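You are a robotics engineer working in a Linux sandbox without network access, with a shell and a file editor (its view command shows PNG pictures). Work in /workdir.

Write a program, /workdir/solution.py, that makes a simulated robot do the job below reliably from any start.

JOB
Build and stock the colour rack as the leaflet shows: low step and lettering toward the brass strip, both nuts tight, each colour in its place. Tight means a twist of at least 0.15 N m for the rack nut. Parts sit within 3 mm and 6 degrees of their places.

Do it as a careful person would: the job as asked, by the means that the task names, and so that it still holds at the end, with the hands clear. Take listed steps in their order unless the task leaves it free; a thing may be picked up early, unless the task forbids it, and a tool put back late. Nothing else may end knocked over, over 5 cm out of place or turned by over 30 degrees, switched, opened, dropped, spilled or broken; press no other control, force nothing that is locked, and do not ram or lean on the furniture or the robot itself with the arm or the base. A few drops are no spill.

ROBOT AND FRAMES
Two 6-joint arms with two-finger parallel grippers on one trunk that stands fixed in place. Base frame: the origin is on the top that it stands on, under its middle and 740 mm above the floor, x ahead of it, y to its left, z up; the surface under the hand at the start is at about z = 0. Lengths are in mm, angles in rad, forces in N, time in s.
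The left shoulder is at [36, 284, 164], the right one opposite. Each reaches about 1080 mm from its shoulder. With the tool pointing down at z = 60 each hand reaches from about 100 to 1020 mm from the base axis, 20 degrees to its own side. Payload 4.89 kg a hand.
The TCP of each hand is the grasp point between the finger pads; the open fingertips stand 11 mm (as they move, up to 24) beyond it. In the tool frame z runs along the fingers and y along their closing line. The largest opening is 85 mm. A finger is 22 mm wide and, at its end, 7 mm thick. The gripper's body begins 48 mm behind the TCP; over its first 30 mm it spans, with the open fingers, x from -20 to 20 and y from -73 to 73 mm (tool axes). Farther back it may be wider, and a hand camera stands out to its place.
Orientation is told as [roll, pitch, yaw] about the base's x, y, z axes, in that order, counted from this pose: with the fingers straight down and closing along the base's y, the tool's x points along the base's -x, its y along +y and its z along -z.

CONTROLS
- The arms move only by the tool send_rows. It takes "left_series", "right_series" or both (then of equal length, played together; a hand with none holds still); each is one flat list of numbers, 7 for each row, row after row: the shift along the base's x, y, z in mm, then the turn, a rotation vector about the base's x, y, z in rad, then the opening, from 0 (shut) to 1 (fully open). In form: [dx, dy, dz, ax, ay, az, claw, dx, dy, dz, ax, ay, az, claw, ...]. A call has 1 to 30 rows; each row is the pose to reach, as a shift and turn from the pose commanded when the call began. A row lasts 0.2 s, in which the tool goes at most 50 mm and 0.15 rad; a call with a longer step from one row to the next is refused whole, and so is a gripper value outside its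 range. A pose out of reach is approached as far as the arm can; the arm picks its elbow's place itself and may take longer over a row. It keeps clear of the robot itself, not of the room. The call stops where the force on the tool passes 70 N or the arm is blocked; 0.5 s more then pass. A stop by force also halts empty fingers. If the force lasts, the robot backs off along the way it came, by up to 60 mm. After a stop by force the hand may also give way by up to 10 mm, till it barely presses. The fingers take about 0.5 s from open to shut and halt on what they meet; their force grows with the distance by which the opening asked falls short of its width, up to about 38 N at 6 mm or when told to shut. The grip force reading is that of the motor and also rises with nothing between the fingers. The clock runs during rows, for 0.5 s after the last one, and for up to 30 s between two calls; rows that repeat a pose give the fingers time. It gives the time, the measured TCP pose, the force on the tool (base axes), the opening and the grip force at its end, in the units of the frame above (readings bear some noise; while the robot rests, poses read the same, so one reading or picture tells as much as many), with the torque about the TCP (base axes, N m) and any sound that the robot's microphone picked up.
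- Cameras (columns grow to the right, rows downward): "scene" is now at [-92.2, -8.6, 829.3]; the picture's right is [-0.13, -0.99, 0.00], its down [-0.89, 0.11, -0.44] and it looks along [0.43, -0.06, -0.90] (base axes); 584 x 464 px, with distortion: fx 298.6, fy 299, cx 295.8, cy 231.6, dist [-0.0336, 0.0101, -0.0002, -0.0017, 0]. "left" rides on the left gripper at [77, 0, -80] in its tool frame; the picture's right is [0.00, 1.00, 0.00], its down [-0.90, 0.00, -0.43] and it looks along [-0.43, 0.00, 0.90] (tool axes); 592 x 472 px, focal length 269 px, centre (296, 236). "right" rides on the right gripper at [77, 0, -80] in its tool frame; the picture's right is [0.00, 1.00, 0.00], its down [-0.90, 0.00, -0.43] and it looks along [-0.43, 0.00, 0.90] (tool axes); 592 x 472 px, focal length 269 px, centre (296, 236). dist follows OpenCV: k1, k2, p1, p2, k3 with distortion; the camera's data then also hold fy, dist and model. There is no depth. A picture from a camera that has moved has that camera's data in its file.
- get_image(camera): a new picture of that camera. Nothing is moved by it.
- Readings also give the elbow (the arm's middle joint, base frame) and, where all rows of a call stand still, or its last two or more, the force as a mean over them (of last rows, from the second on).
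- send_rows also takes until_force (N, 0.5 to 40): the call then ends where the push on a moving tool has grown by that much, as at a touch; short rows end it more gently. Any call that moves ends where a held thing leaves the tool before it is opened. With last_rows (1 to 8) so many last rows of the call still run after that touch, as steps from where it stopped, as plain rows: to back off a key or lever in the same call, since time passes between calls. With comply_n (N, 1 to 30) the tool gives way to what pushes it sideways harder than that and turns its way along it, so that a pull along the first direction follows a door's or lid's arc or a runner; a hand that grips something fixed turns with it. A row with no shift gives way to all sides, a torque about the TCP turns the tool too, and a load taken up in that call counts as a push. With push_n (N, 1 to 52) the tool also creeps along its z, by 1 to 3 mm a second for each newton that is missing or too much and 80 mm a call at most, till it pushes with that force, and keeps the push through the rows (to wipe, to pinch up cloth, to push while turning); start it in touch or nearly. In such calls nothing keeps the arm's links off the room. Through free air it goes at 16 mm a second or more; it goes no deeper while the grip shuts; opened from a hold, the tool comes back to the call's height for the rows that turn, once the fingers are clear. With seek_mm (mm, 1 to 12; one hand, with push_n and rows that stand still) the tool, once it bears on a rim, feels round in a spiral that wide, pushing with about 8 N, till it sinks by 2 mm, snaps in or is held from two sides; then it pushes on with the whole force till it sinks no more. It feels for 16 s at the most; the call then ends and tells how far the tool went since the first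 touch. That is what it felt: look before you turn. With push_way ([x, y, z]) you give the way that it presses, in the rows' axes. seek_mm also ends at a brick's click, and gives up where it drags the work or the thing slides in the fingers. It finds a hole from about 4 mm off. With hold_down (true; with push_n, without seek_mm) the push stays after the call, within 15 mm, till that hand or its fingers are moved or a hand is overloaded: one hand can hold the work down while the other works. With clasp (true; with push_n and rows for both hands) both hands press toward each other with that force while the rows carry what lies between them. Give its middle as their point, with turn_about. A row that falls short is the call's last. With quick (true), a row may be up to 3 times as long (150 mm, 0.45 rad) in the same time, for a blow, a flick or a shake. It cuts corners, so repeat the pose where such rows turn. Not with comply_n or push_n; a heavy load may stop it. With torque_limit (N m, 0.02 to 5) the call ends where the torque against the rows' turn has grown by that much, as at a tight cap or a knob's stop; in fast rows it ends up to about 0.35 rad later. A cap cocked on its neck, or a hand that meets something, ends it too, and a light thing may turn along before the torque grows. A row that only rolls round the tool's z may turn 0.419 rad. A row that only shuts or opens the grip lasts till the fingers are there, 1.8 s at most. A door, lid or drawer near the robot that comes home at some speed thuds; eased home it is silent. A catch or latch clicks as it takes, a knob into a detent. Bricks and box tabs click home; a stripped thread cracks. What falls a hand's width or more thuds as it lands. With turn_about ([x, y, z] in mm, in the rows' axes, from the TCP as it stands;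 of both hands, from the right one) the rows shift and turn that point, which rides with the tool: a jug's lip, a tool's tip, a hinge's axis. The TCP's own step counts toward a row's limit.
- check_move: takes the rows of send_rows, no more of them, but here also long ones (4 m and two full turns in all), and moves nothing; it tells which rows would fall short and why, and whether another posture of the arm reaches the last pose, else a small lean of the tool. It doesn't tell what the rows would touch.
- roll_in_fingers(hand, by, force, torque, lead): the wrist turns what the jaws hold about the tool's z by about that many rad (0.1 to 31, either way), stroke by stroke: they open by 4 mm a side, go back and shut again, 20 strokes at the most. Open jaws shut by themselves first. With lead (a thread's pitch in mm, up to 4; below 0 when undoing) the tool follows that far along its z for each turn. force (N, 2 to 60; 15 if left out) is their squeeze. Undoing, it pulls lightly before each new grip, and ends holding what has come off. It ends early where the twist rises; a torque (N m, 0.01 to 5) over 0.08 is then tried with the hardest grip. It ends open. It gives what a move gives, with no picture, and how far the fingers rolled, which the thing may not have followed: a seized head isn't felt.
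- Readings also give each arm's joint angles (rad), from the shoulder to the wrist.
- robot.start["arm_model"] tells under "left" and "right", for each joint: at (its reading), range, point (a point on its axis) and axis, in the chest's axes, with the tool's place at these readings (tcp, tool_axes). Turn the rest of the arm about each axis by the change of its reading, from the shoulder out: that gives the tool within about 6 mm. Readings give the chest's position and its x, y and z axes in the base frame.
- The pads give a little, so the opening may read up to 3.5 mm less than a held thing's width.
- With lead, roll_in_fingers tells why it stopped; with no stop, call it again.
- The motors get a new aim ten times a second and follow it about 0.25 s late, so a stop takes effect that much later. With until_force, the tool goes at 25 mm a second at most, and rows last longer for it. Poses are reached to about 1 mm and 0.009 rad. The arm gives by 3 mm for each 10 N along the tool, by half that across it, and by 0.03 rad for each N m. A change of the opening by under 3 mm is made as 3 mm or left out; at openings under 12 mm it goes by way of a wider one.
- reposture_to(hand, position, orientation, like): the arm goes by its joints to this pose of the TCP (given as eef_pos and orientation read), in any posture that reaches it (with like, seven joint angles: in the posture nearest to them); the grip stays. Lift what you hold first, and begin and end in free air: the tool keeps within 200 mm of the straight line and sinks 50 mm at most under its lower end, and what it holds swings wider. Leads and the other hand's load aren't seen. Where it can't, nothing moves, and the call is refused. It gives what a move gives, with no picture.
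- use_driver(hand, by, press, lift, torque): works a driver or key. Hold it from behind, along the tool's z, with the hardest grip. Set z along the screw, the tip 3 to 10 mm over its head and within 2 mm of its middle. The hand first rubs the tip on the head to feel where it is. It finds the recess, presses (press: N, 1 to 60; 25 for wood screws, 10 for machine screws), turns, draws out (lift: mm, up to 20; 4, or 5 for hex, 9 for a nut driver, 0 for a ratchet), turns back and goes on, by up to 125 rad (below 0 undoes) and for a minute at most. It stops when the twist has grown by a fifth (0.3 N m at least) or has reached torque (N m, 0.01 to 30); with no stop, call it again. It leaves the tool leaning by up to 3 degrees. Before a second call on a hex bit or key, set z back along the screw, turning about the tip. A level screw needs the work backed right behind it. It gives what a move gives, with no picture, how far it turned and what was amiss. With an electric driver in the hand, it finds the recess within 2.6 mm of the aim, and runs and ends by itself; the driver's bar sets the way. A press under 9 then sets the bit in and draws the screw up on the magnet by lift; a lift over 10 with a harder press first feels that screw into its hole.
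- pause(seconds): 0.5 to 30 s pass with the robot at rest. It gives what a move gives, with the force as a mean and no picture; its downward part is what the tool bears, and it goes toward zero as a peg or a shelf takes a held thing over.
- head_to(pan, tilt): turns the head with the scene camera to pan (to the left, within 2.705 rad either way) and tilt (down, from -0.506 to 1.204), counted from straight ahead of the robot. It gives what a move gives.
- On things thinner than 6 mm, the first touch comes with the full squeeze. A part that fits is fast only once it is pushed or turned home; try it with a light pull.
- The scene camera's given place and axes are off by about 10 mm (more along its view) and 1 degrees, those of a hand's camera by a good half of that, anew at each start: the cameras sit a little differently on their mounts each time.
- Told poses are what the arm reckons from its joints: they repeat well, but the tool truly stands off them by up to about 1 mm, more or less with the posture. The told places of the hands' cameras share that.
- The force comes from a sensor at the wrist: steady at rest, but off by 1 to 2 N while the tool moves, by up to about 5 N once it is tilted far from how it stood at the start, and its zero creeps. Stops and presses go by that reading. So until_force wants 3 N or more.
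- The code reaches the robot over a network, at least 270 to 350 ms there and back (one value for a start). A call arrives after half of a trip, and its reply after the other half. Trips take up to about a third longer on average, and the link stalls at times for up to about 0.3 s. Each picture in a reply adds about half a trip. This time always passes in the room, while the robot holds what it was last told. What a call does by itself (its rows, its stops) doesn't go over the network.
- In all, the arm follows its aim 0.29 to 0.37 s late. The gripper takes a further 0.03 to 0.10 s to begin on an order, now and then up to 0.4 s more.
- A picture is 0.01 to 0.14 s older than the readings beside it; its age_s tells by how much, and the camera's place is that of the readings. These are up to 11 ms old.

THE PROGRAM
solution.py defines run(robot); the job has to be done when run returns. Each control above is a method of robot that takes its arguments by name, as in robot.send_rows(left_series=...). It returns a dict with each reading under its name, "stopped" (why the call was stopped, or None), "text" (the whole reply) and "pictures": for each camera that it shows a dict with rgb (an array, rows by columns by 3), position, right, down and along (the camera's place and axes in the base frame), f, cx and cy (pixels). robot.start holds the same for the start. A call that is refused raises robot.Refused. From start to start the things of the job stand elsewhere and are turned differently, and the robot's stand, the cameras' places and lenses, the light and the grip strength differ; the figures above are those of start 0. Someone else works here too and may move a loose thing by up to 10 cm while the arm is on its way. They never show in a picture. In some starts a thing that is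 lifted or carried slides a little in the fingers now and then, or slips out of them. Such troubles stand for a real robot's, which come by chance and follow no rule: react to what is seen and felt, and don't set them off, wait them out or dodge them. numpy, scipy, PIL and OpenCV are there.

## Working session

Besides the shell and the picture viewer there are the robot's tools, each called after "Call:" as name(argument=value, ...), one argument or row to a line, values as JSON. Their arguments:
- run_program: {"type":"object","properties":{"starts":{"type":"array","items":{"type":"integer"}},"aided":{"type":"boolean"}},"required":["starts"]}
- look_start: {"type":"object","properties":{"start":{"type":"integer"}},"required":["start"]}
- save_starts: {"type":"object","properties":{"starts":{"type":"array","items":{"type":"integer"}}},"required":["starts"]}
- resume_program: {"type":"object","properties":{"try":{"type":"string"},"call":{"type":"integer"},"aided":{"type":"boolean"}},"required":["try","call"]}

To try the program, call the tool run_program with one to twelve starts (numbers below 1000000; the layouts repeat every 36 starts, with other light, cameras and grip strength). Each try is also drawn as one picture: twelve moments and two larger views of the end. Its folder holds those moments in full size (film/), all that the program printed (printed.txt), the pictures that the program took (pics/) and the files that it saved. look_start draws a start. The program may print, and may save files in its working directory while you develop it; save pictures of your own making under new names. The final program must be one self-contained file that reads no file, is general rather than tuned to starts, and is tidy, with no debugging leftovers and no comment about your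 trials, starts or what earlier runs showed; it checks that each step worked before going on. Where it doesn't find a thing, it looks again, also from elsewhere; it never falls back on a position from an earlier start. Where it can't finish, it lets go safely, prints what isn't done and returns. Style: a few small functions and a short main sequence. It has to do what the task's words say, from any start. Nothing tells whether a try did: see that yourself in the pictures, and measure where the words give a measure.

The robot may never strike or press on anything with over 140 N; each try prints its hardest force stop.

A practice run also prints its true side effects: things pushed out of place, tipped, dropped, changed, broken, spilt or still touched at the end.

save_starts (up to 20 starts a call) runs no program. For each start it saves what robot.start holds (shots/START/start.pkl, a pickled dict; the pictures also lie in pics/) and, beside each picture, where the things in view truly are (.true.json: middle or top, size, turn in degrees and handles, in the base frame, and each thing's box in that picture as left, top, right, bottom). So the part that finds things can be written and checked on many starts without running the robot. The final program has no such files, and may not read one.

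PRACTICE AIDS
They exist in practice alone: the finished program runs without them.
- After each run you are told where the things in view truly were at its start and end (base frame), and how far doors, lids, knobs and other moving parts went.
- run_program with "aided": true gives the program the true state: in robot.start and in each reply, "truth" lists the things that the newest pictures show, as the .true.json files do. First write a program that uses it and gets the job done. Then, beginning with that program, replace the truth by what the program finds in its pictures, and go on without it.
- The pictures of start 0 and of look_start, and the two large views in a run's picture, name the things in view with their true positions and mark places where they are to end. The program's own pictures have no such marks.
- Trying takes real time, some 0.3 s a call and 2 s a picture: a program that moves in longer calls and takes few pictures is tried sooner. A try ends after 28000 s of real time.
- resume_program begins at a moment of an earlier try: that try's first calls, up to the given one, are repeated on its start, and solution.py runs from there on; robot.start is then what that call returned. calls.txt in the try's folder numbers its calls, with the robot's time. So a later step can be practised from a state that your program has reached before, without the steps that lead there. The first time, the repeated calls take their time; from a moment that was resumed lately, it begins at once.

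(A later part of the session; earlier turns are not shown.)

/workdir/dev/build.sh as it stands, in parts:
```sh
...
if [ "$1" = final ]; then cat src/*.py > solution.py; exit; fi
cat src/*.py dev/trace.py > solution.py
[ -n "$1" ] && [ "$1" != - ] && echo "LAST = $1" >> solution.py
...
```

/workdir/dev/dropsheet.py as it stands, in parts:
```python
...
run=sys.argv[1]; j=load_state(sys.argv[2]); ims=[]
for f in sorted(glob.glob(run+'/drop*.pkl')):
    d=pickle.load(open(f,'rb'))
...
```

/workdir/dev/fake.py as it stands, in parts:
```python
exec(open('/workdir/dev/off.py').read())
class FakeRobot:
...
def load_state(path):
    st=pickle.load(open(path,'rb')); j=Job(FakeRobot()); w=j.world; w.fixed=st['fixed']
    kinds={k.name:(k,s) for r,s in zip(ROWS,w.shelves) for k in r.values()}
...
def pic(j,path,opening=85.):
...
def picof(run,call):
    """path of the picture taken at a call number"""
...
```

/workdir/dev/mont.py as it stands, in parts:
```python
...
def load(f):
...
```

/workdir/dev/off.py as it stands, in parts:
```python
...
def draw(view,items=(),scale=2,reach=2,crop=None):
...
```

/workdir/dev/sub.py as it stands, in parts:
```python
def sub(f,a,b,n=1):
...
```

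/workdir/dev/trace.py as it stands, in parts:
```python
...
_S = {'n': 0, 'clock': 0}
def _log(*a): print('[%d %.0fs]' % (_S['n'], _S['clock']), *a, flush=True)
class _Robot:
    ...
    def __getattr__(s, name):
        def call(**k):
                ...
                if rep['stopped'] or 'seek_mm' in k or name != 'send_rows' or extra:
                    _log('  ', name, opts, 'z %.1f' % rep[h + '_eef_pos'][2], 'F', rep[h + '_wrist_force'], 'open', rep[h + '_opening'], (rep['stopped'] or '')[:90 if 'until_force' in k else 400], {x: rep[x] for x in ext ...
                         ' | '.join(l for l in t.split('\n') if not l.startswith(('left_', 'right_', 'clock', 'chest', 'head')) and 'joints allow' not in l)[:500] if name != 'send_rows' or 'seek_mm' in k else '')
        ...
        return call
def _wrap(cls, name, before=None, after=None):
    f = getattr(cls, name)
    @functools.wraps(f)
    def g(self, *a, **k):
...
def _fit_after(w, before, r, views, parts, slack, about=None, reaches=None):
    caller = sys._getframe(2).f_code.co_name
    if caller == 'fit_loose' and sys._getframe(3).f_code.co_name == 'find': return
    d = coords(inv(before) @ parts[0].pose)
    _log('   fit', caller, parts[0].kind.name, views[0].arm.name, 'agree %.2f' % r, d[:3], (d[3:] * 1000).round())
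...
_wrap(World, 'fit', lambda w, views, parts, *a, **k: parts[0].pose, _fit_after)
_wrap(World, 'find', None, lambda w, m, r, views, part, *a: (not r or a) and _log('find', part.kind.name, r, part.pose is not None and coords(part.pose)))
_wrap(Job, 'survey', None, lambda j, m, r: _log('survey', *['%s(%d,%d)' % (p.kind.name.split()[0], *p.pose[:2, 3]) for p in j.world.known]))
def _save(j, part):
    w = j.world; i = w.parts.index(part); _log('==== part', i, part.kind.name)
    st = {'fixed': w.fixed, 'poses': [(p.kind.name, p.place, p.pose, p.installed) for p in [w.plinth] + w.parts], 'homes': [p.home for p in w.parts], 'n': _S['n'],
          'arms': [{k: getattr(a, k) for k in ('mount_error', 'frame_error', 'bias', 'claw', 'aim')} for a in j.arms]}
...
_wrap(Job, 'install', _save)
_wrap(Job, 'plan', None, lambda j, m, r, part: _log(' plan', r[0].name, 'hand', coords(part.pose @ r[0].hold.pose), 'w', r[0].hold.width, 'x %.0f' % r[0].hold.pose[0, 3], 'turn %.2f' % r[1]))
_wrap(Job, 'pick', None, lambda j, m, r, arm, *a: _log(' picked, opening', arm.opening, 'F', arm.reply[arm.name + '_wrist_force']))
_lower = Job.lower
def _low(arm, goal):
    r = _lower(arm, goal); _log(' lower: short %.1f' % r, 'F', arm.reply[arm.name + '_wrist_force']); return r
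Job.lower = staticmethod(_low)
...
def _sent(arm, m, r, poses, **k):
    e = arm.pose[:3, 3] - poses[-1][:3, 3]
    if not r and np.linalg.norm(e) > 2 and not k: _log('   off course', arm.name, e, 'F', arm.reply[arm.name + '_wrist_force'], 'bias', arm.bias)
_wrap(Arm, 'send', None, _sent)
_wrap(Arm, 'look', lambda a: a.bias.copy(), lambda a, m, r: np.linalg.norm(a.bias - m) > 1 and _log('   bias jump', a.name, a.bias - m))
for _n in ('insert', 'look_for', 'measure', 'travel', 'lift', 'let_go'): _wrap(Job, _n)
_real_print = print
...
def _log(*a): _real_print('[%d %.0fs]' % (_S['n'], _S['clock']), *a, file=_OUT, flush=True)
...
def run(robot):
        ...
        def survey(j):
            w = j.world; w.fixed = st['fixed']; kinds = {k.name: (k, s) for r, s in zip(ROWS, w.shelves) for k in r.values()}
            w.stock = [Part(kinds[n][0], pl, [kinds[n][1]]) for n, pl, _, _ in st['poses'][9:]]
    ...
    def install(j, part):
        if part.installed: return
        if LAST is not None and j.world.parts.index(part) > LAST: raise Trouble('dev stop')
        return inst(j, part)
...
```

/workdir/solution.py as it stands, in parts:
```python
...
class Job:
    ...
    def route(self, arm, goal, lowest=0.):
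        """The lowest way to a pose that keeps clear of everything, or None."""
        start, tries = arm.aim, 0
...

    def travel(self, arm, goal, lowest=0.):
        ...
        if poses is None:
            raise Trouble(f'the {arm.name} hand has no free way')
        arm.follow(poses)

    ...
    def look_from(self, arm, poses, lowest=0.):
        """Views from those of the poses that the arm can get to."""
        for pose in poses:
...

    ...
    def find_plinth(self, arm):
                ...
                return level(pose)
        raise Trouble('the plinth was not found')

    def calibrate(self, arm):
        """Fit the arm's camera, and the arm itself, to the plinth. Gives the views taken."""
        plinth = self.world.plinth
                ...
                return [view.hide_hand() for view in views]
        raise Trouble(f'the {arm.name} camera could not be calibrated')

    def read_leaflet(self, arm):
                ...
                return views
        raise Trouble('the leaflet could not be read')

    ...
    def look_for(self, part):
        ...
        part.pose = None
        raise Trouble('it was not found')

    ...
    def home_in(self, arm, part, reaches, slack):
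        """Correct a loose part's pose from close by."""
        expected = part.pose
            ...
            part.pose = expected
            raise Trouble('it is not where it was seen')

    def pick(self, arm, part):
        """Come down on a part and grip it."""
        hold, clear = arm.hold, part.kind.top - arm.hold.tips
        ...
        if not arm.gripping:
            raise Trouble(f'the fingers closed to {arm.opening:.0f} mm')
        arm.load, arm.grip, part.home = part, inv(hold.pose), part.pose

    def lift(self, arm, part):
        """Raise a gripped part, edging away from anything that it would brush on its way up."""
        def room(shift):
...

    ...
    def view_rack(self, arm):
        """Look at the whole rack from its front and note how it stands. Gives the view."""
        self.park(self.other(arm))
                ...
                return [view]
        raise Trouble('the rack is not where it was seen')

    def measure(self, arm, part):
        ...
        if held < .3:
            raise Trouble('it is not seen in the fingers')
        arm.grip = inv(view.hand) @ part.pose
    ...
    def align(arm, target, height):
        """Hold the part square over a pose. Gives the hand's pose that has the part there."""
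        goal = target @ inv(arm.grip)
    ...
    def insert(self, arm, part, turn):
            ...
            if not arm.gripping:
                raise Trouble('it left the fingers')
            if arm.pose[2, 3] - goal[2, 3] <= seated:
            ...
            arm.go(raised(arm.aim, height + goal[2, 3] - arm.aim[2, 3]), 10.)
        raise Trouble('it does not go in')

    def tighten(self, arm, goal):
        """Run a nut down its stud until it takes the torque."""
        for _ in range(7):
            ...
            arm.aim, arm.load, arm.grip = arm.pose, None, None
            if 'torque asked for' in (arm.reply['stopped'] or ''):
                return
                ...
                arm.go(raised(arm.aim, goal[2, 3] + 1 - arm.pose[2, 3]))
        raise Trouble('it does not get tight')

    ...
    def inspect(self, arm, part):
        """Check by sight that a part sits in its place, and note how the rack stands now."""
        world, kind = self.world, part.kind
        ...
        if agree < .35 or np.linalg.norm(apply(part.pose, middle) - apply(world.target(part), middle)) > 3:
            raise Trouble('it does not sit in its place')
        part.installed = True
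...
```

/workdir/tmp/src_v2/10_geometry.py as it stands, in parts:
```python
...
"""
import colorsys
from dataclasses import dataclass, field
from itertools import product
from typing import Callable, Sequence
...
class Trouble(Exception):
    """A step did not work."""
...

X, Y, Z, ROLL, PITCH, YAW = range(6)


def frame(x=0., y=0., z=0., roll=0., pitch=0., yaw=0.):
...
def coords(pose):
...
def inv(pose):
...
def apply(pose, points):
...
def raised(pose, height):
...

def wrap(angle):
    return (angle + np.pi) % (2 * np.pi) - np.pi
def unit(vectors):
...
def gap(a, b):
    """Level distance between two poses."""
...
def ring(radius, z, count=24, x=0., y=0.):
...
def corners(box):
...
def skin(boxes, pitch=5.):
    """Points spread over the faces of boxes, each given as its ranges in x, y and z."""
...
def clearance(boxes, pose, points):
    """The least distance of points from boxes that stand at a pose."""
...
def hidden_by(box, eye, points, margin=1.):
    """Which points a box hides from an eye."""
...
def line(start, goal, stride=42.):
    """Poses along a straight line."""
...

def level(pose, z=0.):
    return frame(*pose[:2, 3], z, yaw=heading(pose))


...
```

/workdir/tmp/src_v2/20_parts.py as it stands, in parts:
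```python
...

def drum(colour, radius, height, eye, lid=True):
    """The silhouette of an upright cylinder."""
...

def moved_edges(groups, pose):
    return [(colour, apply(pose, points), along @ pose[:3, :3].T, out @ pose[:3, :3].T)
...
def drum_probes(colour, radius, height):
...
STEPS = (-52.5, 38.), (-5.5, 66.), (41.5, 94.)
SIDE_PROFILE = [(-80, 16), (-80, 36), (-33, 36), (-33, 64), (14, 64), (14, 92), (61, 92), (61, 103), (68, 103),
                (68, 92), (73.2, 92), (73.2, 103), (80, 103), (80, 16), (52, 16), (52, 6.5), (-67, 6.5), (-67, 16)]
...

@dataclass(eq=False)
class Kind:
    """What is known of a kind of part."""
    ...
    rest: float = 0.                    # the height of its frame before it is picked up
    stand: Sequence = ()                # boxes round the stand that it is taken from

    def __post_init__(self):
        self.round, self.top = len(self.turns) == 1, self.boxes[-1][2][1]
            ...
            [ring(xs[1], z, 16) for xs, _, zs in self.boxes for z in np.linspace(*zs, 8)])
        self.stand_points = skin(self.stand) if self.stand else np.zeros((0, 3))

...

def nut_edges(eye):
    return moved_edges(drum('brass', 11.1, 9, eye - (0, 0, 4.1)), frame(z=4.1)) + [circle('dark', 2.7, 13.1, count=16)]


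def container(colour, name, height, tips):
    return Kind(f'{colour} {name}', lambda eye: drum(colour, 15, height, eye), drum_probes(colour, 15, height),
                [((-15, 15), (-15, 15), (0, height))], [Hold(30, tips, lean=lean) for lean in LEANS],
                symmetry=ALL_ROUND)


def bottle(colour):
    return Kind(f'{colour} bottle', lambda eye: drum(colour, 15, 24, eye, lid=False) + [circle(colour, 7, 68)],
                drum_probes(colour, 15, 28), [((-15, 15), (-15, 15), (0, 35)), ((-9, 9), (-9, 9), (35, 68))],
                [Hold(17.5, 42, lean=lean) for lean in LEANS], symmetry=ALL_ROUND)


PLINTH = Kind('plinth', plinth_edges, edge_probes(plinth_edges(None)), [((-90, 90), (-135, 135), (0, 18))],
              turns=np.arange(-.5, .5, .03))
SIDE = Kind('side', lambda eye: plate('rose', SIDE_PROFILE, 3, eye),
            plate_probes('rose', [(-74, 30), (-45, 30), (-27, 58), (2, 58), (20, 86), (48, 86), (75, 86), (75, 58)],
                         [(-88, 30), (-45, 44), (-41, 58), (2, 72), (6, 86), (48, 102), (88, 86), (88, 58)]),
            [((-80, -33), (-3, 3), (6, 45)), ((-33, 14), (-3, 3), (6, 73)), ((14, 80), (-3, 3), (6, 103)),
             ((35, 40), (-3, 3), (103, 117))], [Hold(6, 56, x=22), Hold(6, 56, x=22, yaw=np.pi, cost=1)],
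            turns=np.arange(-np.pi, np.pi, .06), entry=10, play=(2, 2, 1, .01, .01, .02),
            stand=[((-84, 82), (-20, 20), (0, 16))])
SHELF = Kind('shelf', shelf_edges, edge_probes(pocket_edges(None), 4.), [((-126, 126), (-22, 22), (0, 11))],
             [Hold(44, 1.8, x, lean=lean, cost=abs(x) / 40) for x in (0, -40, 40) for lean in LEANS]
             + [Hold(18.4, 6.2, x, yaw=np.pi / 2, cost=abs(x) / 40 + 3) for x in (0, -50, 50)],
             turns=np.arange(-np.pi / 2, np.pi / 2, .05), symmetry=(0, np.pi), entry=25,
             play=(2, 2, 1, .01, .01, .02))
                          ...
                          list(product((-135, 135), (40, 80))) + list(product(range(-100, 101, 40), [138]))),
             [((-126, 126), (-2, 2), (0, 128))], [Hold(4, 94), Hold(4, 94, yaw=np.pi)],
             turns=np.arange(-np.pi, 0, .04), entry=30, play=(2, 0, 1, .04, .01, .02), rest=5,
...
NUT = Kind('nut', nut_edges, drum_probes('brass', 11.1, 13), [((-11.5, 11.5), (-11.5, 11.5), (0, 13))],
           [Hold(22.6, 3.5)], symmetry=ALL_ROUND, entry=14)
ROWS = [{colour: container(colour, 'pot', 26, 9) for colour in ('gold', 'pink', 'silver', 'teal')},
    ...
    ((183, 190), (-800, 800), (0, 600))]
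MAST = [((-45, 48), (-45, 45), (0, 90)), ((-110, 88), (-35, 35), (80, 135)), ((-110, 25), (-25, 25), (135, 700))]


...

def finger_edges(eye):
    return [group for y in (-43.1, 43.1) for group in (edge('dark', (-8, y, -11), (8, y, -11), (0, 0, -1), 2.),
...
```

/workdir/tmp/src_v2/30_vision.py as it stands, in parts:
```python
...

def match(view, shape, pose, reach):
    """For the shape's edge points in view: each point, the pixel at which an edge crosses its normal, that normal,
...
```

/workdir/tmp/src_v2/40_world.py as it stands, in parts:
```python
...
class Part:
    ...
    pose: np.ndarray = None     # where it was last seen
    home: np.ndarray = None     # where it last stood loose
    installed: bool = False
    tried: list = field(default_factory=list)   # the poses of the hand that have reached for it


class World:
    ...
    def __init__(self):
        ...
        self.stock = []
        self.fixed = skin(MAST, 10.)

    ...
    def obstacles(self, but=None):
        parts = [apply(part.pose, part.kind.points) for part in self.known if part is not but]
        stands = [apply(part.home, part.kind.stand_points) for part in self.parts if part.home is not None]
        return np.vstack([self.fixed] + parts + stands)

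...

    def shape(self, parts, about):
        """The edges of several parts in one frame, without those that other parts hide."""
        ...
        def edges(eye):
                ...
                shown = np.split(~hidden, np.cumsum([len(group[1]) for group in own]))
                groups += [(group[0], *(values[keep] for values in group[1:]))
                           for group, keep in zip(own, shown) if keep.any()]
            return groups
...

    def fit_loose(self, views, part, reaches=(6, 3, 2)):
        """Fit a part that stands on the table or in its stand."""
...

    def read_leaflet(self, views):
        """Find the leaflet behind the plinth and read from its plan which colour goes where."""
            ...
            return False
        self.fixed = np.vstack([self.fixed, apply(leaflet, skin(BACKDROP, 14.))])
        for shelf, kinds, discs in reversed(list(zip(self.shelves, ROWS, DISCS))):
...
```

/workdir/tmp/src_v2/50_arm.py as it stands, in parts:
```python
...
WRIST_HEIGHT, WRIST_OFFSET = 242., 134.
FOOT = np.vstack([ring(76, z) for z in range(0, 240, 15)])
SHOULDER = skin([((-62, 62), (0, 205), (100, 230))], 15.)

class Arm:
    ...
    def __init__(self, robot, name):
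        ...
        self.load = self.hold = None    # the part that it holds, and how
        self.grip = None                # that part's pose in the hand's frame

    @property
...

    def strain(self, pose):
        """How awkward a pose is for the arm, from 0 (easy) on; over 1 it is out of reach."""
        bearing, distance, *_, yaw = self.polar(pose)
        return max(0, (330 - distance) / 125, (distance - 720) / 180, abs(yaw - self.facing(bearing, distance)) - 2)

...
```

```bash
cd /workdir
cat > /tmp/edit1.py <<'EOF'
import sys; sys.path.insert(0,'/workdir/dev')
from sub import sub
f='src/10_geometry.py'
sub(f,'''X, Y, Z, ROLL, PITCH, YAW = range(6)
''','''X, Y, Z, ROLL, PITCH, YAW = range(6)
UP = np.array([0., 0., 1.])
''')
sub(f,'''def wrap(angle):''','''def withdrawn(hand, distance):
    """A hand's pose drawn back upward, at right angles to its closing line."""
    return frame(*distance * unit(UP - hand[2, 1] * hand[:3, 1])) @ hand


def tilt(pose):
    return float(np.arccos(np.clip(pose[2, 2], -1, 1)))


def heading(pose):
    return float(np.arctan2(pose[1, 0], pose[0, 0]))


def level(pose, z=0.):
    return frame(*pose[:2, 3], z, yaw=heading(pose))


def wrap(angle):''')
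s=open('/workdir/'+f).read()
i=s.rindex('\n\ndef level(pose'); open('/workdir/'+f,'w').write(s[:i]+'\n\n')
f='src/20_parts.py'
s=open('/workdir/'+f).read()
a=s.index('def drum(colour'); b=s.index('def moved_edges')
s=s[:a]+'''def lathe(colour, profile, eye, count=40):
    """The silhouette of a convex body that is round about z; its profile lists radii and heights."""
    points = np.vstack([ring(radius, z, 40) for radius, z in profile])
    middle = points.mean(0)
    ahead, *across = np.linalg.svd([middle - eye])[2]
    flat = (points - eye) @ np.transpose(across) / ((points - eye) @ ahead)[:, None]
    hull = cv2.convexHull(np.float32(1000 * flat), returnPoints=False)[:, 0]
    hull = np.r_[hull, hull[0]]
    run = np.r_[0, np.cumsum(np.linalg.norm(np.diff(flat[hull], axis=0), axis=1))]
    steps = np.linspace(0, run[-1], count, endpoint=False)
    outline = np.column_stack([np.interp(steps, run, values) for values in points[hull].T])
    along = unit(np.roll(outline, -1, 0) - np.roll(outline, 1, 0))
    out = unit(np.cross(along, outline - eye))
    return colour, outline, along, out * np.sign(((outline - middle) * out).sum(1))[:, None]


def can_profile(radius, bottom, top, rim=1.1):
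    return [(radius - rim, bottom), (radius - .3 * rim, bottom + .3 * rim), (radius, bottom + rim),
            (radius, top - rim), (radius - .3 * rim, top - .3 * rim), (radius - rim, top)]


def only(group, keep):
    return group[0], *(values[keep] for values in group[1:])


'''+s[b:]
a=s.index('LEANS = '); b=s.index('@dataclass(eq=False)\nclass Kind')
s=s[:a]+'''BOTTLE_PROFILE = [(14, 0), (15, 1), (15, 27), (12.5, 34), (9, 36.5)]
BOTTLE_CAP = (-9, 9), (-9, 9), (37, 68)
LEANS = 0, .25, -.25, .45, -.45, .65
QUARTER = np.pi / 2
TIPPING = .65, .65 - QUARTER    # the farthest that a hand near the table leans toward its camera, and away from it
ALL_ROUND = np.arange(16) * np.pi / 8


def tip_depth(opening):
    """How far the fingertips stand beyond the TCP."""
    return np.sqrt(57.15 ** 2 - (opening / 2 - 5.4) ** 2) - 32.4


class Hold:
    """A way to hold a part: the width between the pads, and the hand's pose in the part's frame. It is given by
    the pinch, the hand's frame moved to 6 mm from the fingertips."""

    def __init__(self, width, pinch, cost=0.):
        self.width, self.pose, self.cost = width, pinch @ frame(z=tip_depth(width) - 6), cost


def pinch(tips, x=0., yaw=0., lean=0.):
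    """The pinch on an upright part that has the fingertips at a height."""
    return frame(x, 0, tips + 11 * abs(np.sin(lean)) + 6 * np.cos(lean), pitch=-lean, yaw=yaw)


def round_holds(width, tips, height):
    """Holds on a container: upright, lying, on its head, and from end to end."""
    return ([Hold(width, pinch(tips, lean=lean)) for lean in (*LEANS, TIPPING[1], QUARTER, -QUARTER)]
            + [Hold(width, frame(z=height, pitch=np.pi) @ pinch(tips, lean=lean)) for lean in TIPPING if width == 30]
            + [Hold(height, frame(z=height / 2, roll=roll), 1) for roll in (QUARTER, -QUARTER)])


def edge_hold(yaw, lean):
    """A hold on both ends of a side's top step, which can be taken while the side lies flat."""
    back = np.sign(lean) * (11 * np.cos(lean) + 6 * abs(np.sin(lean)) - 2)
    return Hold(66, frame(47, 0, 75, yaw=yaw) @ frame(-back, pitch=-lean), 9)


'''+s[b:]
sub_=lambda a,b: None
s=s.replace('''    stand: Sequence = ()                # boxes round the stand that it is taken from
''','''    stand: Sequence = ()                # boxes round the stand that it is taken from
    rolls: Sequence = (0.,)             # the rolls at which it may come to lie when it falls
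''')
s=s.replace('''        self.stand_points =''','''        self.middle = (self.points.min(0) + self.points.max(0)) / 2
        self.stand_points =''')
a=s.index('def nut_edges'); b=s.index('PLINTH = ')
s=s[:a]+'''def nut_edges(eye):
    return [lathe('brass', can_profile(11.1, 4.1, 13.1, .2), eye), circle('dark', 2.7, 13.1, count=16)]


def container(colour, name, height, tips):
    return Kind(f'{colour} {name}', lambda eye: [lathe(colour, can_profile(15, 0, height), eye)],
                drum_probes(colour, 15, height), [((-15, 15), (-15, 15), (0, height))], round_holds(30, tips, height),
                symmetry=ALL_ROUND, rolls=(0, QUARTER))


def bottle(colour):
    def edges(eye):
        body = lathe(colour, BOTTLE_PROFILE, eye)
        return [only(body, ~hidden_by(BOTTLE_CAP, eye, body[1]))] + [circle(colour, 7, 68)] * int(eye[2] > 100)

    return Kind(f'{colour} bottle', edges, drum_probes(colour, 15, 28), [((-15, 15), (-15, 15), (0, 35)), BOTTLE_CAP],
                round_holds(17.5, 42, 68), symmetry=ALL_ROUND, rolls=(0, QUARTER))


'''+s[b:]
s=s.replace('''((35, 40), (-3, 3), (103, 117))], [Hold(6, 56, x=22), Hold(6, 56, x=22, yaw=np.pi, cost=1)],
            turns=np.arange(-np.pi, np.pi, .06), entry=10, play=(2, 2, 1, .01, .01, .02),
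            stand=[((-84, 82), (-20, 20), (0, 16))])''','''((35, 40), (-3, 3), (103, 117))],
            [Hold(6, pinch(56, 22)), Hold(6, pinch(56, 22, np.pi), 1)]
            + [edge_hold(yaw, lean) for yaw in (QUARTER, -QUARTER) for lean in TIPPING],
            turns=np.arange(-np.pi, np.pi, .06), entry=10, play=(2, 2, 1, .01, .01, .02),
            stand=[((-84, 82), (-20, 20), (0, 16))], rolls=(0, QUARTER, -QUARTER))''')
s=s.replace('''[Hold(44, 1.8, x, lean=lean, cost=abs(x) / 40) for x in (0, -40, 40) for lean in LEANS]
             + [Hold(18.4, 6.2, x, yaw=np.pi / 2, cost=abs(x) / 40 + 3) for x in (0, -50, 50)],
             turns=np.arange(-np.pi / 2, np.pi / 2, .05),''','''[Hold(44, pinch(1.8, x, lean=lean), abs(x) / 40) for x in (0, -40, 40) for lean in LEANS]
             + [Hold(18.4, pinch(6.2, x, QUARTER), abs(x) / 40 + 3) for x in (0, -50, 50)],
             turns=np.arange(-QUARTER, QUARTER, .05),''')
s=s.replace("[Hold(4, 94), Hold(4, 94, yaw=np.pi)]","[Hold(4, pinch(94, yaw=yaw)) for yaw in (0, np.pi)]")
s=s.replace("[Hold(22.6, 3.5)]","[Hold(22.6, pinch(3.5)), Hold(22.6, pinch(8), 5)]")
open('/workdir/'+f,'w').write(s)
EOF
python3 /tmp/edit1.py && tail -5 src/10_geometry.py | cat -A | tail -5
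cat > tmp/t1.py <<'EOF'
exec(open('dev/fake.py').read())
import re
# in-hand fits of round parts on recorded pictures, with the new shapes
for run in ('runs/025_start0','runs/025_start4','runs/025_start7'):
    L=open(run+'/log.txt').read().split('\n'); part=None; done=set()
    for l in L:
        m=re.search(r'==== part (\d+)',l)
        if m: i=int(m.group(1))
        m=re.search(r'plan (\w+) hand \[(.*)\] w (\S+)',l)
        if m: hand=np.array(m.group(2).split(),float); name=m.group(1)
        m=re.match(r'\[(\d+) .*fit measure (\w+ (jar|pot|bottle)|nut) (\w+)',l)
        if m and m.group(4)==name and i not in done:
            done.add(i); j=load_state(run+'/state%02d.pkl'%i); w=j.world; p=w.parts[i]
            hold=min([h for h in p.kind.holds if h.pose[2,2]>.5 and h.cost<1],key=lambda h:abs(coords(h.pose)[4]-hand[4]))
            v=pic(j,picof(run,int(m.group(1))),hold.width).hide_hand()
            e=p.pose=v.hand@inv(hold.pose); a0=agreement([v],p.kind.shape,e)
            a=w.fit([v],[p],(1,.3,1,0,0,0),v.hand,(3,2)); d=coords(inv(e)@p.pose); p.pose=e
            b=w.fit([v],[p],(3,.3,3,0,.1,0),v.hand,(6,3,2)); d2=coords(inv(e)@p.pose)
            print(run[-1],p.kind.name.ljust(14),'lean %.2f'%hand[4],'%.2f %.2f'%(a0,a),d[:3].round(1),'| %.2f'%b,d2[[0,2]].round(1),round(d2[4]*1000))
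EOF
python3 tmp/t1.py
```

```text
    for k, pose in enumerate(poses, 1):$
        pose[:3, :3] = start[:3, :3] @ Rotation.from_rotvec(turn * k / count).as_matrix()$
    return poses$
$
$
0 nut            lean 0.00 0.94 1.00 [-0.3 -0.  -0.2] | 1.00 [-0.5  0. ] 8
0 nut            lean 0.00 0.58 0.97 [-0.7  0.   0.1] | 1.00 [-1.2  0.8] -2
0 red bottle     lean 0.00 0.68 0.85 [-0.9  0.   0.4] | 1.00 [-1.  -0.9] 23
0 orange bottle  lean 0.00 0.76 0.88 [-0.7  0.1  0.2] | 1.00 [-0.6 -0.7] 16
0 green bottle   lean 0.00 0.50 0.82 [-0.8 -0.1 -0.1] | 0.97 [-0.5 -2. ] 29
0 blue bottle    lean 0.00 0.82 0.85 [ 0.1 -0.  -0.3] | 1.00 [ 0.8 -2.5] 28
0 black jar      lean -0.25 0.82 0.82 [-0.2 -0.1  0. ] | 0.82 [-0.4  0. ] 11
0 beige jar      lean -0.25 0.62 0.67 [-0.4 -0.1 -0.2] | 0.67 [-0.4 -0.2] 3
0 purple jar     lean -0.45 0.92 1.00 [-1.1 -0.   0.7] | 1.00 [-1.7  0.9] 12
0 yellow jar     lean -0.25 1.00 1.00 [-0.5 -0.   0.2] | 1.00 [-0.7  0.3] 2
0 gold pot       lean 0.00 0.15 0.90 [-0.9  0.  -0.1] | 0.90 [-1.1  0.1] 9
0 pink pot       lean 0.00 0.60 0.95 [-0.7  0.   0.2] | 1.00 [-0.9  0.3] 12
0 silver pot     lean 0.00 0.65 1.00 [ 0.2 -0.   0.5] | 1.00 [0.  0.6] 3
0 teal pot       lean -0.25 0.14 0.86 [-0.8  0.  -0.7] | 0.91 [-0.9 -0.7] 11
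4 nut            lean 0.00 1.00 1.00 [-0.4  0.   0.4] | 1.00 [-0.8  0.9] -1
4 nut            lean 0.00 0.75 1.00 [ 0.  -0.   0.6] | 1.00 [-0.5  1.2] 7
4 red bottle     lean 0.00 0.59 0.94 [-0.7  0.1 -0.2] | 1.00 [-0.5 -1.3] 17
4 orange bottle  lean 0.00 0.97 0.91 [-0.4  0.1  0.4] | 1.00 [-0.4 -0.5] 18
4 green bottle   lean 0.00 0.53 0.83 [-0.8 -0.  -0. ] | 1.00 [-0.7 -1.3] 24
4 blue bottle    lean 0.00 0.62 0.83 [-0.7  0.  -0.3] | 1.00 [-0.4 -1.8] 27
4 black jar      lean 0.00 0.95 0.90 [ 0.2 -0.   0.1] | 0.90 [0.2 0. ] 2
4 beige jar      lean 0.00 0.55 0.60 [-0.3 -0.   0.2] | 0.70 [-0.9  0.8] 25
4 purple jar     lean 0.00 0.95 1.00 [-0.5 -0.1  0.7] | 1.00 [-0.7  0.7] 15
4 yellow jar     lean 0.00 0.60 1.00 [-0.  -0.   0.7] | 1.00 [-0.1  0.7] 7
4 gold pot       lean 0.00 0.14 0.95 [-0.8 -0.  -0.1] | 0.90 [-1.4  0.4] 17
4 pink pot       lean 0.00 0.50 0.95 [-0.8 -0.1  0.1] | 0.95 [-1.4  0.5] 20
4 silver pot     lean 0.00 1.00 1.00 [-0.3 -0.   0.4] | 1.00 [-0.5  0.4] 12
4 teal pot       lean 0.00 1.00 1.00 [-0.5 -0.   0.2] | 1.00 [-0.7  0.3] 10
7 nut            lean 0.00 1.00 1.00 [-0.2 -0.1  0.6] | 1.00 [-0.9  1.5] 2
7 nut            lean 0.00 0.69 1.00 [-0.5  0.  -0. ] | 1.00 [-0.9  0.4] 3
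7 red bottle     lean 0.00 0.50 0.94 [-0.9 -0.1  0. ] | 0.97 [-1. -1.] 20
7 orange bottle  lean 0.00 0.76 0.97 [-0.8 -0.1  0.4] | 1.00 [-1.1 -0.3] 17
7 green bottle   lean 0.00 0.53 0.85 [-0.8 -0.2  0.1] | 1.00 [-0.7 -1.3] 22
7 blue bottle    lean 0.00 0.56 0.82 [-0.6 -0.1 -0.1] | 1.00 [-0.3 -1.9] 26
7 black jar      lean 0.00 0.15 0.80 [-0.8 -0.  -0.4] | 0.80 [-0.8 -0.6] 7
```

```bash
cd /workdir && cat > tmp/t2.py <<'EOF'
exec(open('dev/fake.py').read())
import re
R={}
for run in ('runs/025_start0','runs/025_start4','runs/025_start7'):
    L=open(run+'/log.txt').read().split('\n'); done=set(); calls=[]
    for l in L:
        m=re.search(r'==== part (\d+)',l)
        if m: i=int(m.group(1))
        m=re.search(r'plan (\w+) hand \[(.*)\] w (\S+)',l)
        if m: calls=[]; wd=float(m.group(3)); hand=np.array(m.group(2).split(),float)
        m=re.match(r'\[(\d+) .*fit fit_loose (\w+ (jar|pot|bottle)|nut) (\w+)',l)
        if m: calls.append(int(m.group(1)))
        if 'picked' in l and len(calls)==3 and i not in done:
            done.add(i); j=load_state(run+'/state%02d.pkl'%i); w=j.world; p=w.parts[i]
            V=[pic(j,picof(run,c),wd+11).hide_hand() for c in calls]
            hold=min([h for h in p.kind.holds if h.pose[2,2]>.5 and h.cost<1],key=lambda h:abs(coords(h.pose)[4]-hand[4]))
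            p.pose=level(V[2].hand@inv(hold.pose)); w.fit(V,[p],(5,5,0,0,0,0),reaches=(6,3,2)); P=p.pose
            out=[]
            for v in V:
                m=match(v,w.shape([p],P),P,2); e=-misfit(v,m,P); z=m[0][:,2]; mm=v.distance(P[:3,3])/v.focal
                lo,hi=z<1.5,z>(25 if 'bottle' in p.kind.name else p.kind.top-1.5)
                out+=[np.median(e[k&m[3]])*mm if (k&m[3]).sum()>1 else np.nan for k in (lo,~lo&~hi,hi)]
            R.setdefault(p.kind.name,[]).append(out)
            if run[-1]=='4' and i in(8,12,13,16,5): cv2.imwrite('tmp/c%d.png'%i,cv2.resize(draw(V[2],[(w.shape([p],P),P)],4,crop=25),(400,440)))
for k,v in R.items(): print(k.ljust(14),len(v),np.nanmean(v,0).round(2))
cv2.imwrite('tmp/m.png',np.hstack([cv2.imread('tmp/c%d.png'%i) for i in (8,12,13,16)]))
EOF
python3 tmp/t2.py 2>/dev/null
```

```text
nut            6 [  nan -0.89  0.01   nan  0.11  0.07   nan  0.17  0.08]
red bottle     3 [-0.23 -0.27 -0.49 -0.07 -0.14 -0.32  0.04  0.   -0.28]
orange bottle  3 [-0.1  -0.22 -0.37  0.06 -0.   -0.27 -0.02  0.03 -0.23]
green bottle   3 [-0.14 -0.32 -0.75  0.04 -0.13 -0.51  0.16 -0.03 -0.56]
blue bottle    3 [-0.22 -0.27 -0.76  0.03 -0.09 -0.47 -0.02 -0.01 -0.65]
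black jar      3 [-0.02 -0.12 -0.26  0.02  0.02 -0.07 -0.15  0.11  0.3 ]
beige jar      2 [-0.04 -0.02 -0.11 -0.02  0.11 -0.19 -0.21 -0.03  0.17]
purple jar     2 [-0.08 -0.18 -0.37  0.05  0.04  0.02 -0.07 -0.07  0.3 ]
yellow jar     2 [-0.18 -0.13 -0.38  0.02  0.03 -0.35 -0.12 -0.06  0.01]
gold pot       2 [-0.08 -0.72 -0.35 -0.11 -0.59 -0.1  -0.16 -0.49 -0.02]
pink pot       2 [ 0.09 -0.32 -0.18  0.07 -0.19  0.06  0.01 -0.3   0.18]
silver pot     2 [ 0.08 -0.02  0.06  0.11  0.3   0.01  0.21  0.27  0.12]
teal pot       2 [ 0.03 -0.48 -0.47 -0.02 -0.26 -0.18 -0.15 -0.24  0.1 ]
```

View /workdir/tmp/m.png

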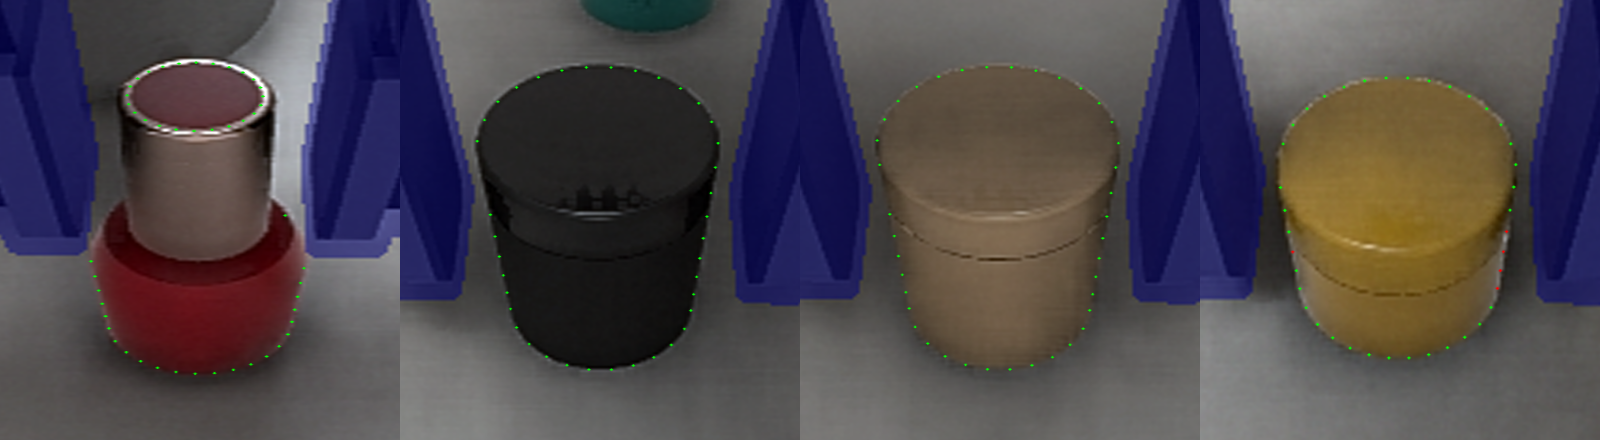

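```bash
cd /workdir && cat > /tmp/edit2.py <<'EOF'
import sys; sys.path.insert(0,'/workdir/dev')
from sub import sub
sub('src/10_geometry.py','import colorsys\n','import colorsys\nfrom contextlib import suppress\n')
f='src/20_parts.py'
sub(f,'circle(colour, 7, 68)','circle(colour, 6.6, 68)')
sub(f,'''MAST = [((-45, 48), (-45, 45), (0, 90)), ((-110, 88), (-35, 35), (80, 135)), ((-110, 25), (-25, 25), (135, 700))]
''','')
sub(f,'''def finger_edges''','''def lowest(boxes, pose):
    return min(apply(pose, corners(box))[:, 2].min() for box in boxes)


def finger_edges''')
f='src/30_vision.py'
sub(f,'''def match(view''','''class Scatter:
    """A search for a part in any attitude: random poses, of which the best are varied round after round."""

    def __init__(self, views, kind):
        self.views, self.kind, self.random = views, kind, np.random.default_rng(0)
        self.images = {colour: [view.cue(colour, strict=True) for view in views]
                       for colour in {probe[0] for probe in kind.probes}}

    def score(self, turns, middles):
        """How well the part's probes show at each pose, up to 1."""
        total = 0
        for colour, *pairs in self.kind.probes:
            pairs = [(points - self.kind.middle) @ turns.transpose(0, 2, 1) + middles[:, None] for points in pairs]
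            for view, image in zip(self.views, self.images[colour]):
                inner, outer = (sample(image, view.project(points)) for points in pairs)
                total += np.nan_to_num(np.clip(inner - outer, -1, 1)).sum(1)
        return total / len(self.views) / sum(len(probe[1]) for probe in self.kind.probes)

    def throw(self, around, span, count=20000, keep=150):
        """The best of many poses in which the part rests on the table or at a height of the rack."""
        turns = Rotation.from_euler('xz', np.column_stack([self.random.choice(self.kind.rolls, count),
                                                           self.random.uniform(0, 2 * np.pi, count)])).as_matrix()
        heights = self.random.choice((0, 0, *FLOORS), count) + abs(turns[:, 2]) @ np.ptp(self.kind.points, axis=0) / 2
        middles = np.column_stack([around[:2, 3] + self.random.uniform(-1, 1, (count, 2)) * span, heights])
        best = np.argsort(-self.score(turns, middles))[:keep]
        return turns[best], middles[best]

    def search(self, around, span, count=10):
        throws = [self.throw(around, span) for _ in range(int(np.prod(span) / 2e4) + 1)]
        turns, middles = map(np.concatenate, zip(*throws))
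        scores = self.score(turns, middles)
        for reach in np.geomspace(12, 1, 60):
            spins = self.random.normal(0, reach / np.linalg.norm(self.kind.points - self.kind.middle, axis=1).max(),
                                       middles.shape)
            new = Rotation.from_rotvec(spins).as_matrix() @ turns, middles + self.random.normal(0, reach / 2, spins.shape)
            better = (fresh := self.score(*new)) > scores
            turns[better], middles[better], scores[better] = new[0][better], new[1][better], fresh[better]
        found = []
        while len(found) < count and scores.max() > 0:
            best = scores.argmax()
            pose = frame(*middles[best])
            pose[:3, :3] = turns[best]
            found.append((pose @ frame(*-self.kind.middle), scores[best]))
            scores[(np.linalg.norm(middles - middles[best], axis=1) < 12) & (turns[:, :, 2] @ pose[:3, 2] > .85)] = 0
        return found


def match(view''')
sub('src/20_parts.py','SIDE_PROFILE = ','FLOORS = 0, 18, 49, 77, 105     # the heights of the table, the plinth and the shelves\nSIDE_PROFILE = ')

f='src/40_world.py'
s=open('/workdir/'+f).read()
s=s.replace('''    home: np.ndarray = None     # where it last stood loose
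    installed: bool = False
    tried: list = field(default_factory=list)   # the poses of the hand that have reached for it
''','''    home: np.ndarray = None     # where it last stood on the table or in its stand
    installed: bool = False
    tried: list = field(default_factory=list)   # the poses of the hand that have reached for it

    @property
    def middle(self):
        return apply(self.pose, self.kind.middle)

    @property
    def points(self):
        return apply(self.pose, self.kind.points)

    @property
    def standing(self):
        return tilt(self.pose) < .1 and abs(self.pose[2, 3] - self.kind.rest) < 2

    def note(self, pose):
        self.pose = pose
        if self.standing:
            self.home = pose

    def swap(self, other):
        """Change roles with a loose part of the same kind."""
        self.pose, other.pose = other.pose, self.pose
        self.home, other.home = other.home, self.home
        self.tried, other.tried = other.tried, self.tried

    def settle(self):
        """Make the pose lie exactly flat, and on a floor, where it nearly does."""
        middle, axes, size = self.middle, self.pose[:3, :3], np.ptp(self.kind.points, axis=0)
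        if self.kind.round:
            axes = axes @ frame(yaw=np.arctan2(axes[2, 1], axes[2, 0]))[:3, :3]
        k = abs(axes[2]).argmax()
        error = np.cross(axes[:, k] * np.sign(axes[2, k]), UP)
        if np.linalg.norm(error) * size.max() < 5:
            axes = Rotation.from_rotvec(error).as_matrix() @ axes
            floors = self.kind.rest + self.kind.middle[2], *np.add(FLOORS, size[k] / 2)
            middle[2] = next((z for z in floors if abs(z - middle[2]) < 2.5), middle[2])
        self.pose = frame(*middle, *Rotation.from_matrix(axes).as_euler('xyz')) @ frame(*-self.kind.middle)
''')
s=s.replace("self.fixed = skin(MAST, 10.)","self.backdrop = np.zeros((0, 3))")
s=s.replace("parts = [apply(part.pose, part.kind.points) for part in self.known if part is not but]","parts = [part.points for part in self.known if part is not but]")
s=s.replace("np.vstack([self.fixed] + parts + stands)","np.vstack([self.backdrop] + parts + stands)")
s=s.replace("self.fixed = np.vstack([self.fixed, apply(leaflet, skin(BACKDROP, 14.))])","self.backdrop = apply(leaflet, skin(BACKDROP, 14.))")
s=s.replace('''    def shape(self, parts, about):''','''    def sits(self, part, loose=0.):
        """Whether a part is in its place, or at most `loose` above it."""
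        error = inv(self.target(part)) @ part.pose
        x, y, z = apply(error, part.kind.middle) - part.kind.middle
        turn = min(abs(wrap(heading(error) - same)) for same in part.kind.symmetry) * (not part.kind.round)
        return np.linalg.norm((x, y, z - np.clip(z, 0, loose))) < 3 and max(tilt(error), turn) < .1

    def destinations(self, part):
        """Lists of poses to take a part to, the most useful first: its place; upright where something stood
        before; lying there."""
        yield [self.target(part)]
        kind, points = part.kind, self.obstacles(but=part)
        spots = [other.home for other in self.parts if other.home is not None and not other.kind.stand
                 and (other.installed or other is part) and gap(other.home, part.pose) > 30 * part.standing]
        lying = [spot @ frame(z=15, pitch=-QUARTER, yaw=yaw) @ frame(*-kind.middle)
                 for spot in spots for yaw in ALL_ROUND[::2] if part in self.stock and not part.standing]
        for poses in () if kind.stand else (spots, lying):
            yield [pose for pose in poses if clearance(kind.boxes, pose, points) > 20]

    def shape(self, parts, about):''')
s=s.replace('''                groups += [(group[0], *(values[keep] for values in group[1:]))
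                           for group, keep in zip(own, shown) if keep.any()]''','''                groups += [only(group, keep) for group, keep in zip(own, shown) if keep.any()]''')
a=s.index('    def fit_loose'); b=s.index('    def read_leaflet')
s=s[:a]+'''    def fit_level(self, views, part, reaches=(6, 3, 2)):
        """Fit a loose part whose height and attitude are known."""
        turn = 0 if part.kind.round and tilt(part.pose) < .1 else .1
        return self.fit(views, [part], (5, 5, 0, 0, 0, turn), frame(*part.middle), reaches)

    def fit_loose(self, views, part, reaches=(8, 4, 2)):
        """Fit a loose part that may stand or lie in any way."""
        if part.standing:
            slack = (5, 5, 0, .03 * (part.kind is BOARD), 0, .1 * (not part.kind.round))
            return self.fit(views, [part], slack, reaches=(5, 2))
        slack = (5, 5, 5, .2, .2, .2 * (not part.kind.round))
        self.fit(views, [part], slack, part.pose @ frame(*part.kind.middle), reaches)
        part.settle()
        return self.fit_level(views, part, (2,))

    def fit_held(self, views, part, hand):
        """Fit a part between the fingers: near where it was gripped and, failing that, as if it had slid."""
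        gripped = inv(hand) @ part.pose
        slack = (1, .3, 1, 0, 0, 0) if part.kind.round else (3, .3 * (part.kind is SHELF), 3, 0, .03, 0)
        found = [(self.fit(views, [part], slack, hand, (4, 2) if part.kind.round else (10, 5, 2, 2)), part.pose)]
        for x, z, pitch in product((-5, 0, 5), (0, -6, -12), (-.15, 0, .15)) if found[0][0] < .6 else ():
            part.pose = hand @ frame(x, 0, z, pitch=pitch) @ gripped
            found.append((self.fit(views, [part], (4, 0, 4, 0, .1, 0), hand, (8, 4, 2)) - .15, part.pose))
        agree, part.pose = max(found, key=lambda item: item[0])
        return agree

    def find(self, views, part, around=TABLE, span=TABLE_SPAN, least=.05, fallen=False):
        """Search pictures for a part, anywhere but where the others are. Gives whether it was found."""
        kind, last, found = part.kind, (part.pose, part.home), []
        others = [other for other in self.known if other is not part and other.kind is not PLINTH]
        guesses = Map(views, frame(*around[:2, 3], kind.rest), span, 4.).search(kind.probes, kind.turns, 8)
        if fallen:
            guesses += Scatter(views, kind).search(around, span)
        for pose, score in guesses:
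            part.home = last[1]
            part.note(pose)
            middle = part.middle[None]
            near = sorted((view for view in views if view.shows(middle)), key=lambda view: view.distance(middle))
            if near and score > .1 and all(clearance(o.kind.boxes, o.pose, middle) > min(9, kind.thin) for o in others):
                found.append((score * self.fit_loose(near[:4], part), part.pose))
        score, pose = max(found, key=lambda item: item[0], default=(0, None))
        part.pose, part.home = last
        if score > least:
            part.note(face_forward(views, pose) if kind is BOARD else pose)
        return score > least

'''+s[b:]
open('/workdir/'+f,'w').write(s)
sub('src/20_parts.py','''        self.middle = (self.points.min(0) + self.points.max(0)) / 2
''','''        self.middle, self.size = (self.points.min(0) + self.points.max(0)) / 2, np.ptp(self.points, axis=0)
''')
sub('src/40_world.py','min(9, kind.thin)','min(9, kind.size.min() / 4)')
sub('src/40_world.py','np.ptp(self.kind.points, axis=0)','self.kind.size')
sub('src/30_vision.py','np.ptp(self.kind.points, axis=0)','self.kind.size')
sub('src/30_vision.py','''self.random.normal(0, reach / np.linalg.norm(self.kind.points - self.kind.middle, axis=1).max(),
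                                       middles.shape)''','self.random.normal(0, 1.5 * reach / self.kind.size.max(), middles.shape)')

f='src/50_arm.py'
sub(f,'''FOOT = np.vstack([ring(76, z) for z in range(0, 240, 15)])
''','''MAST = skin([((-45, 48), (-45, 45), (0, 90)), ((-110, 88), (-35, 35), (80, 135)), ((-110, 25), (-25, 25), (135, 700))],
            10.)
FOOT = np.vstack([ring(76, z, 36) for z in range(0, 240, 15)])
''')
sub(f,'''        self.grip = None                # that part's pose in the hand's frame
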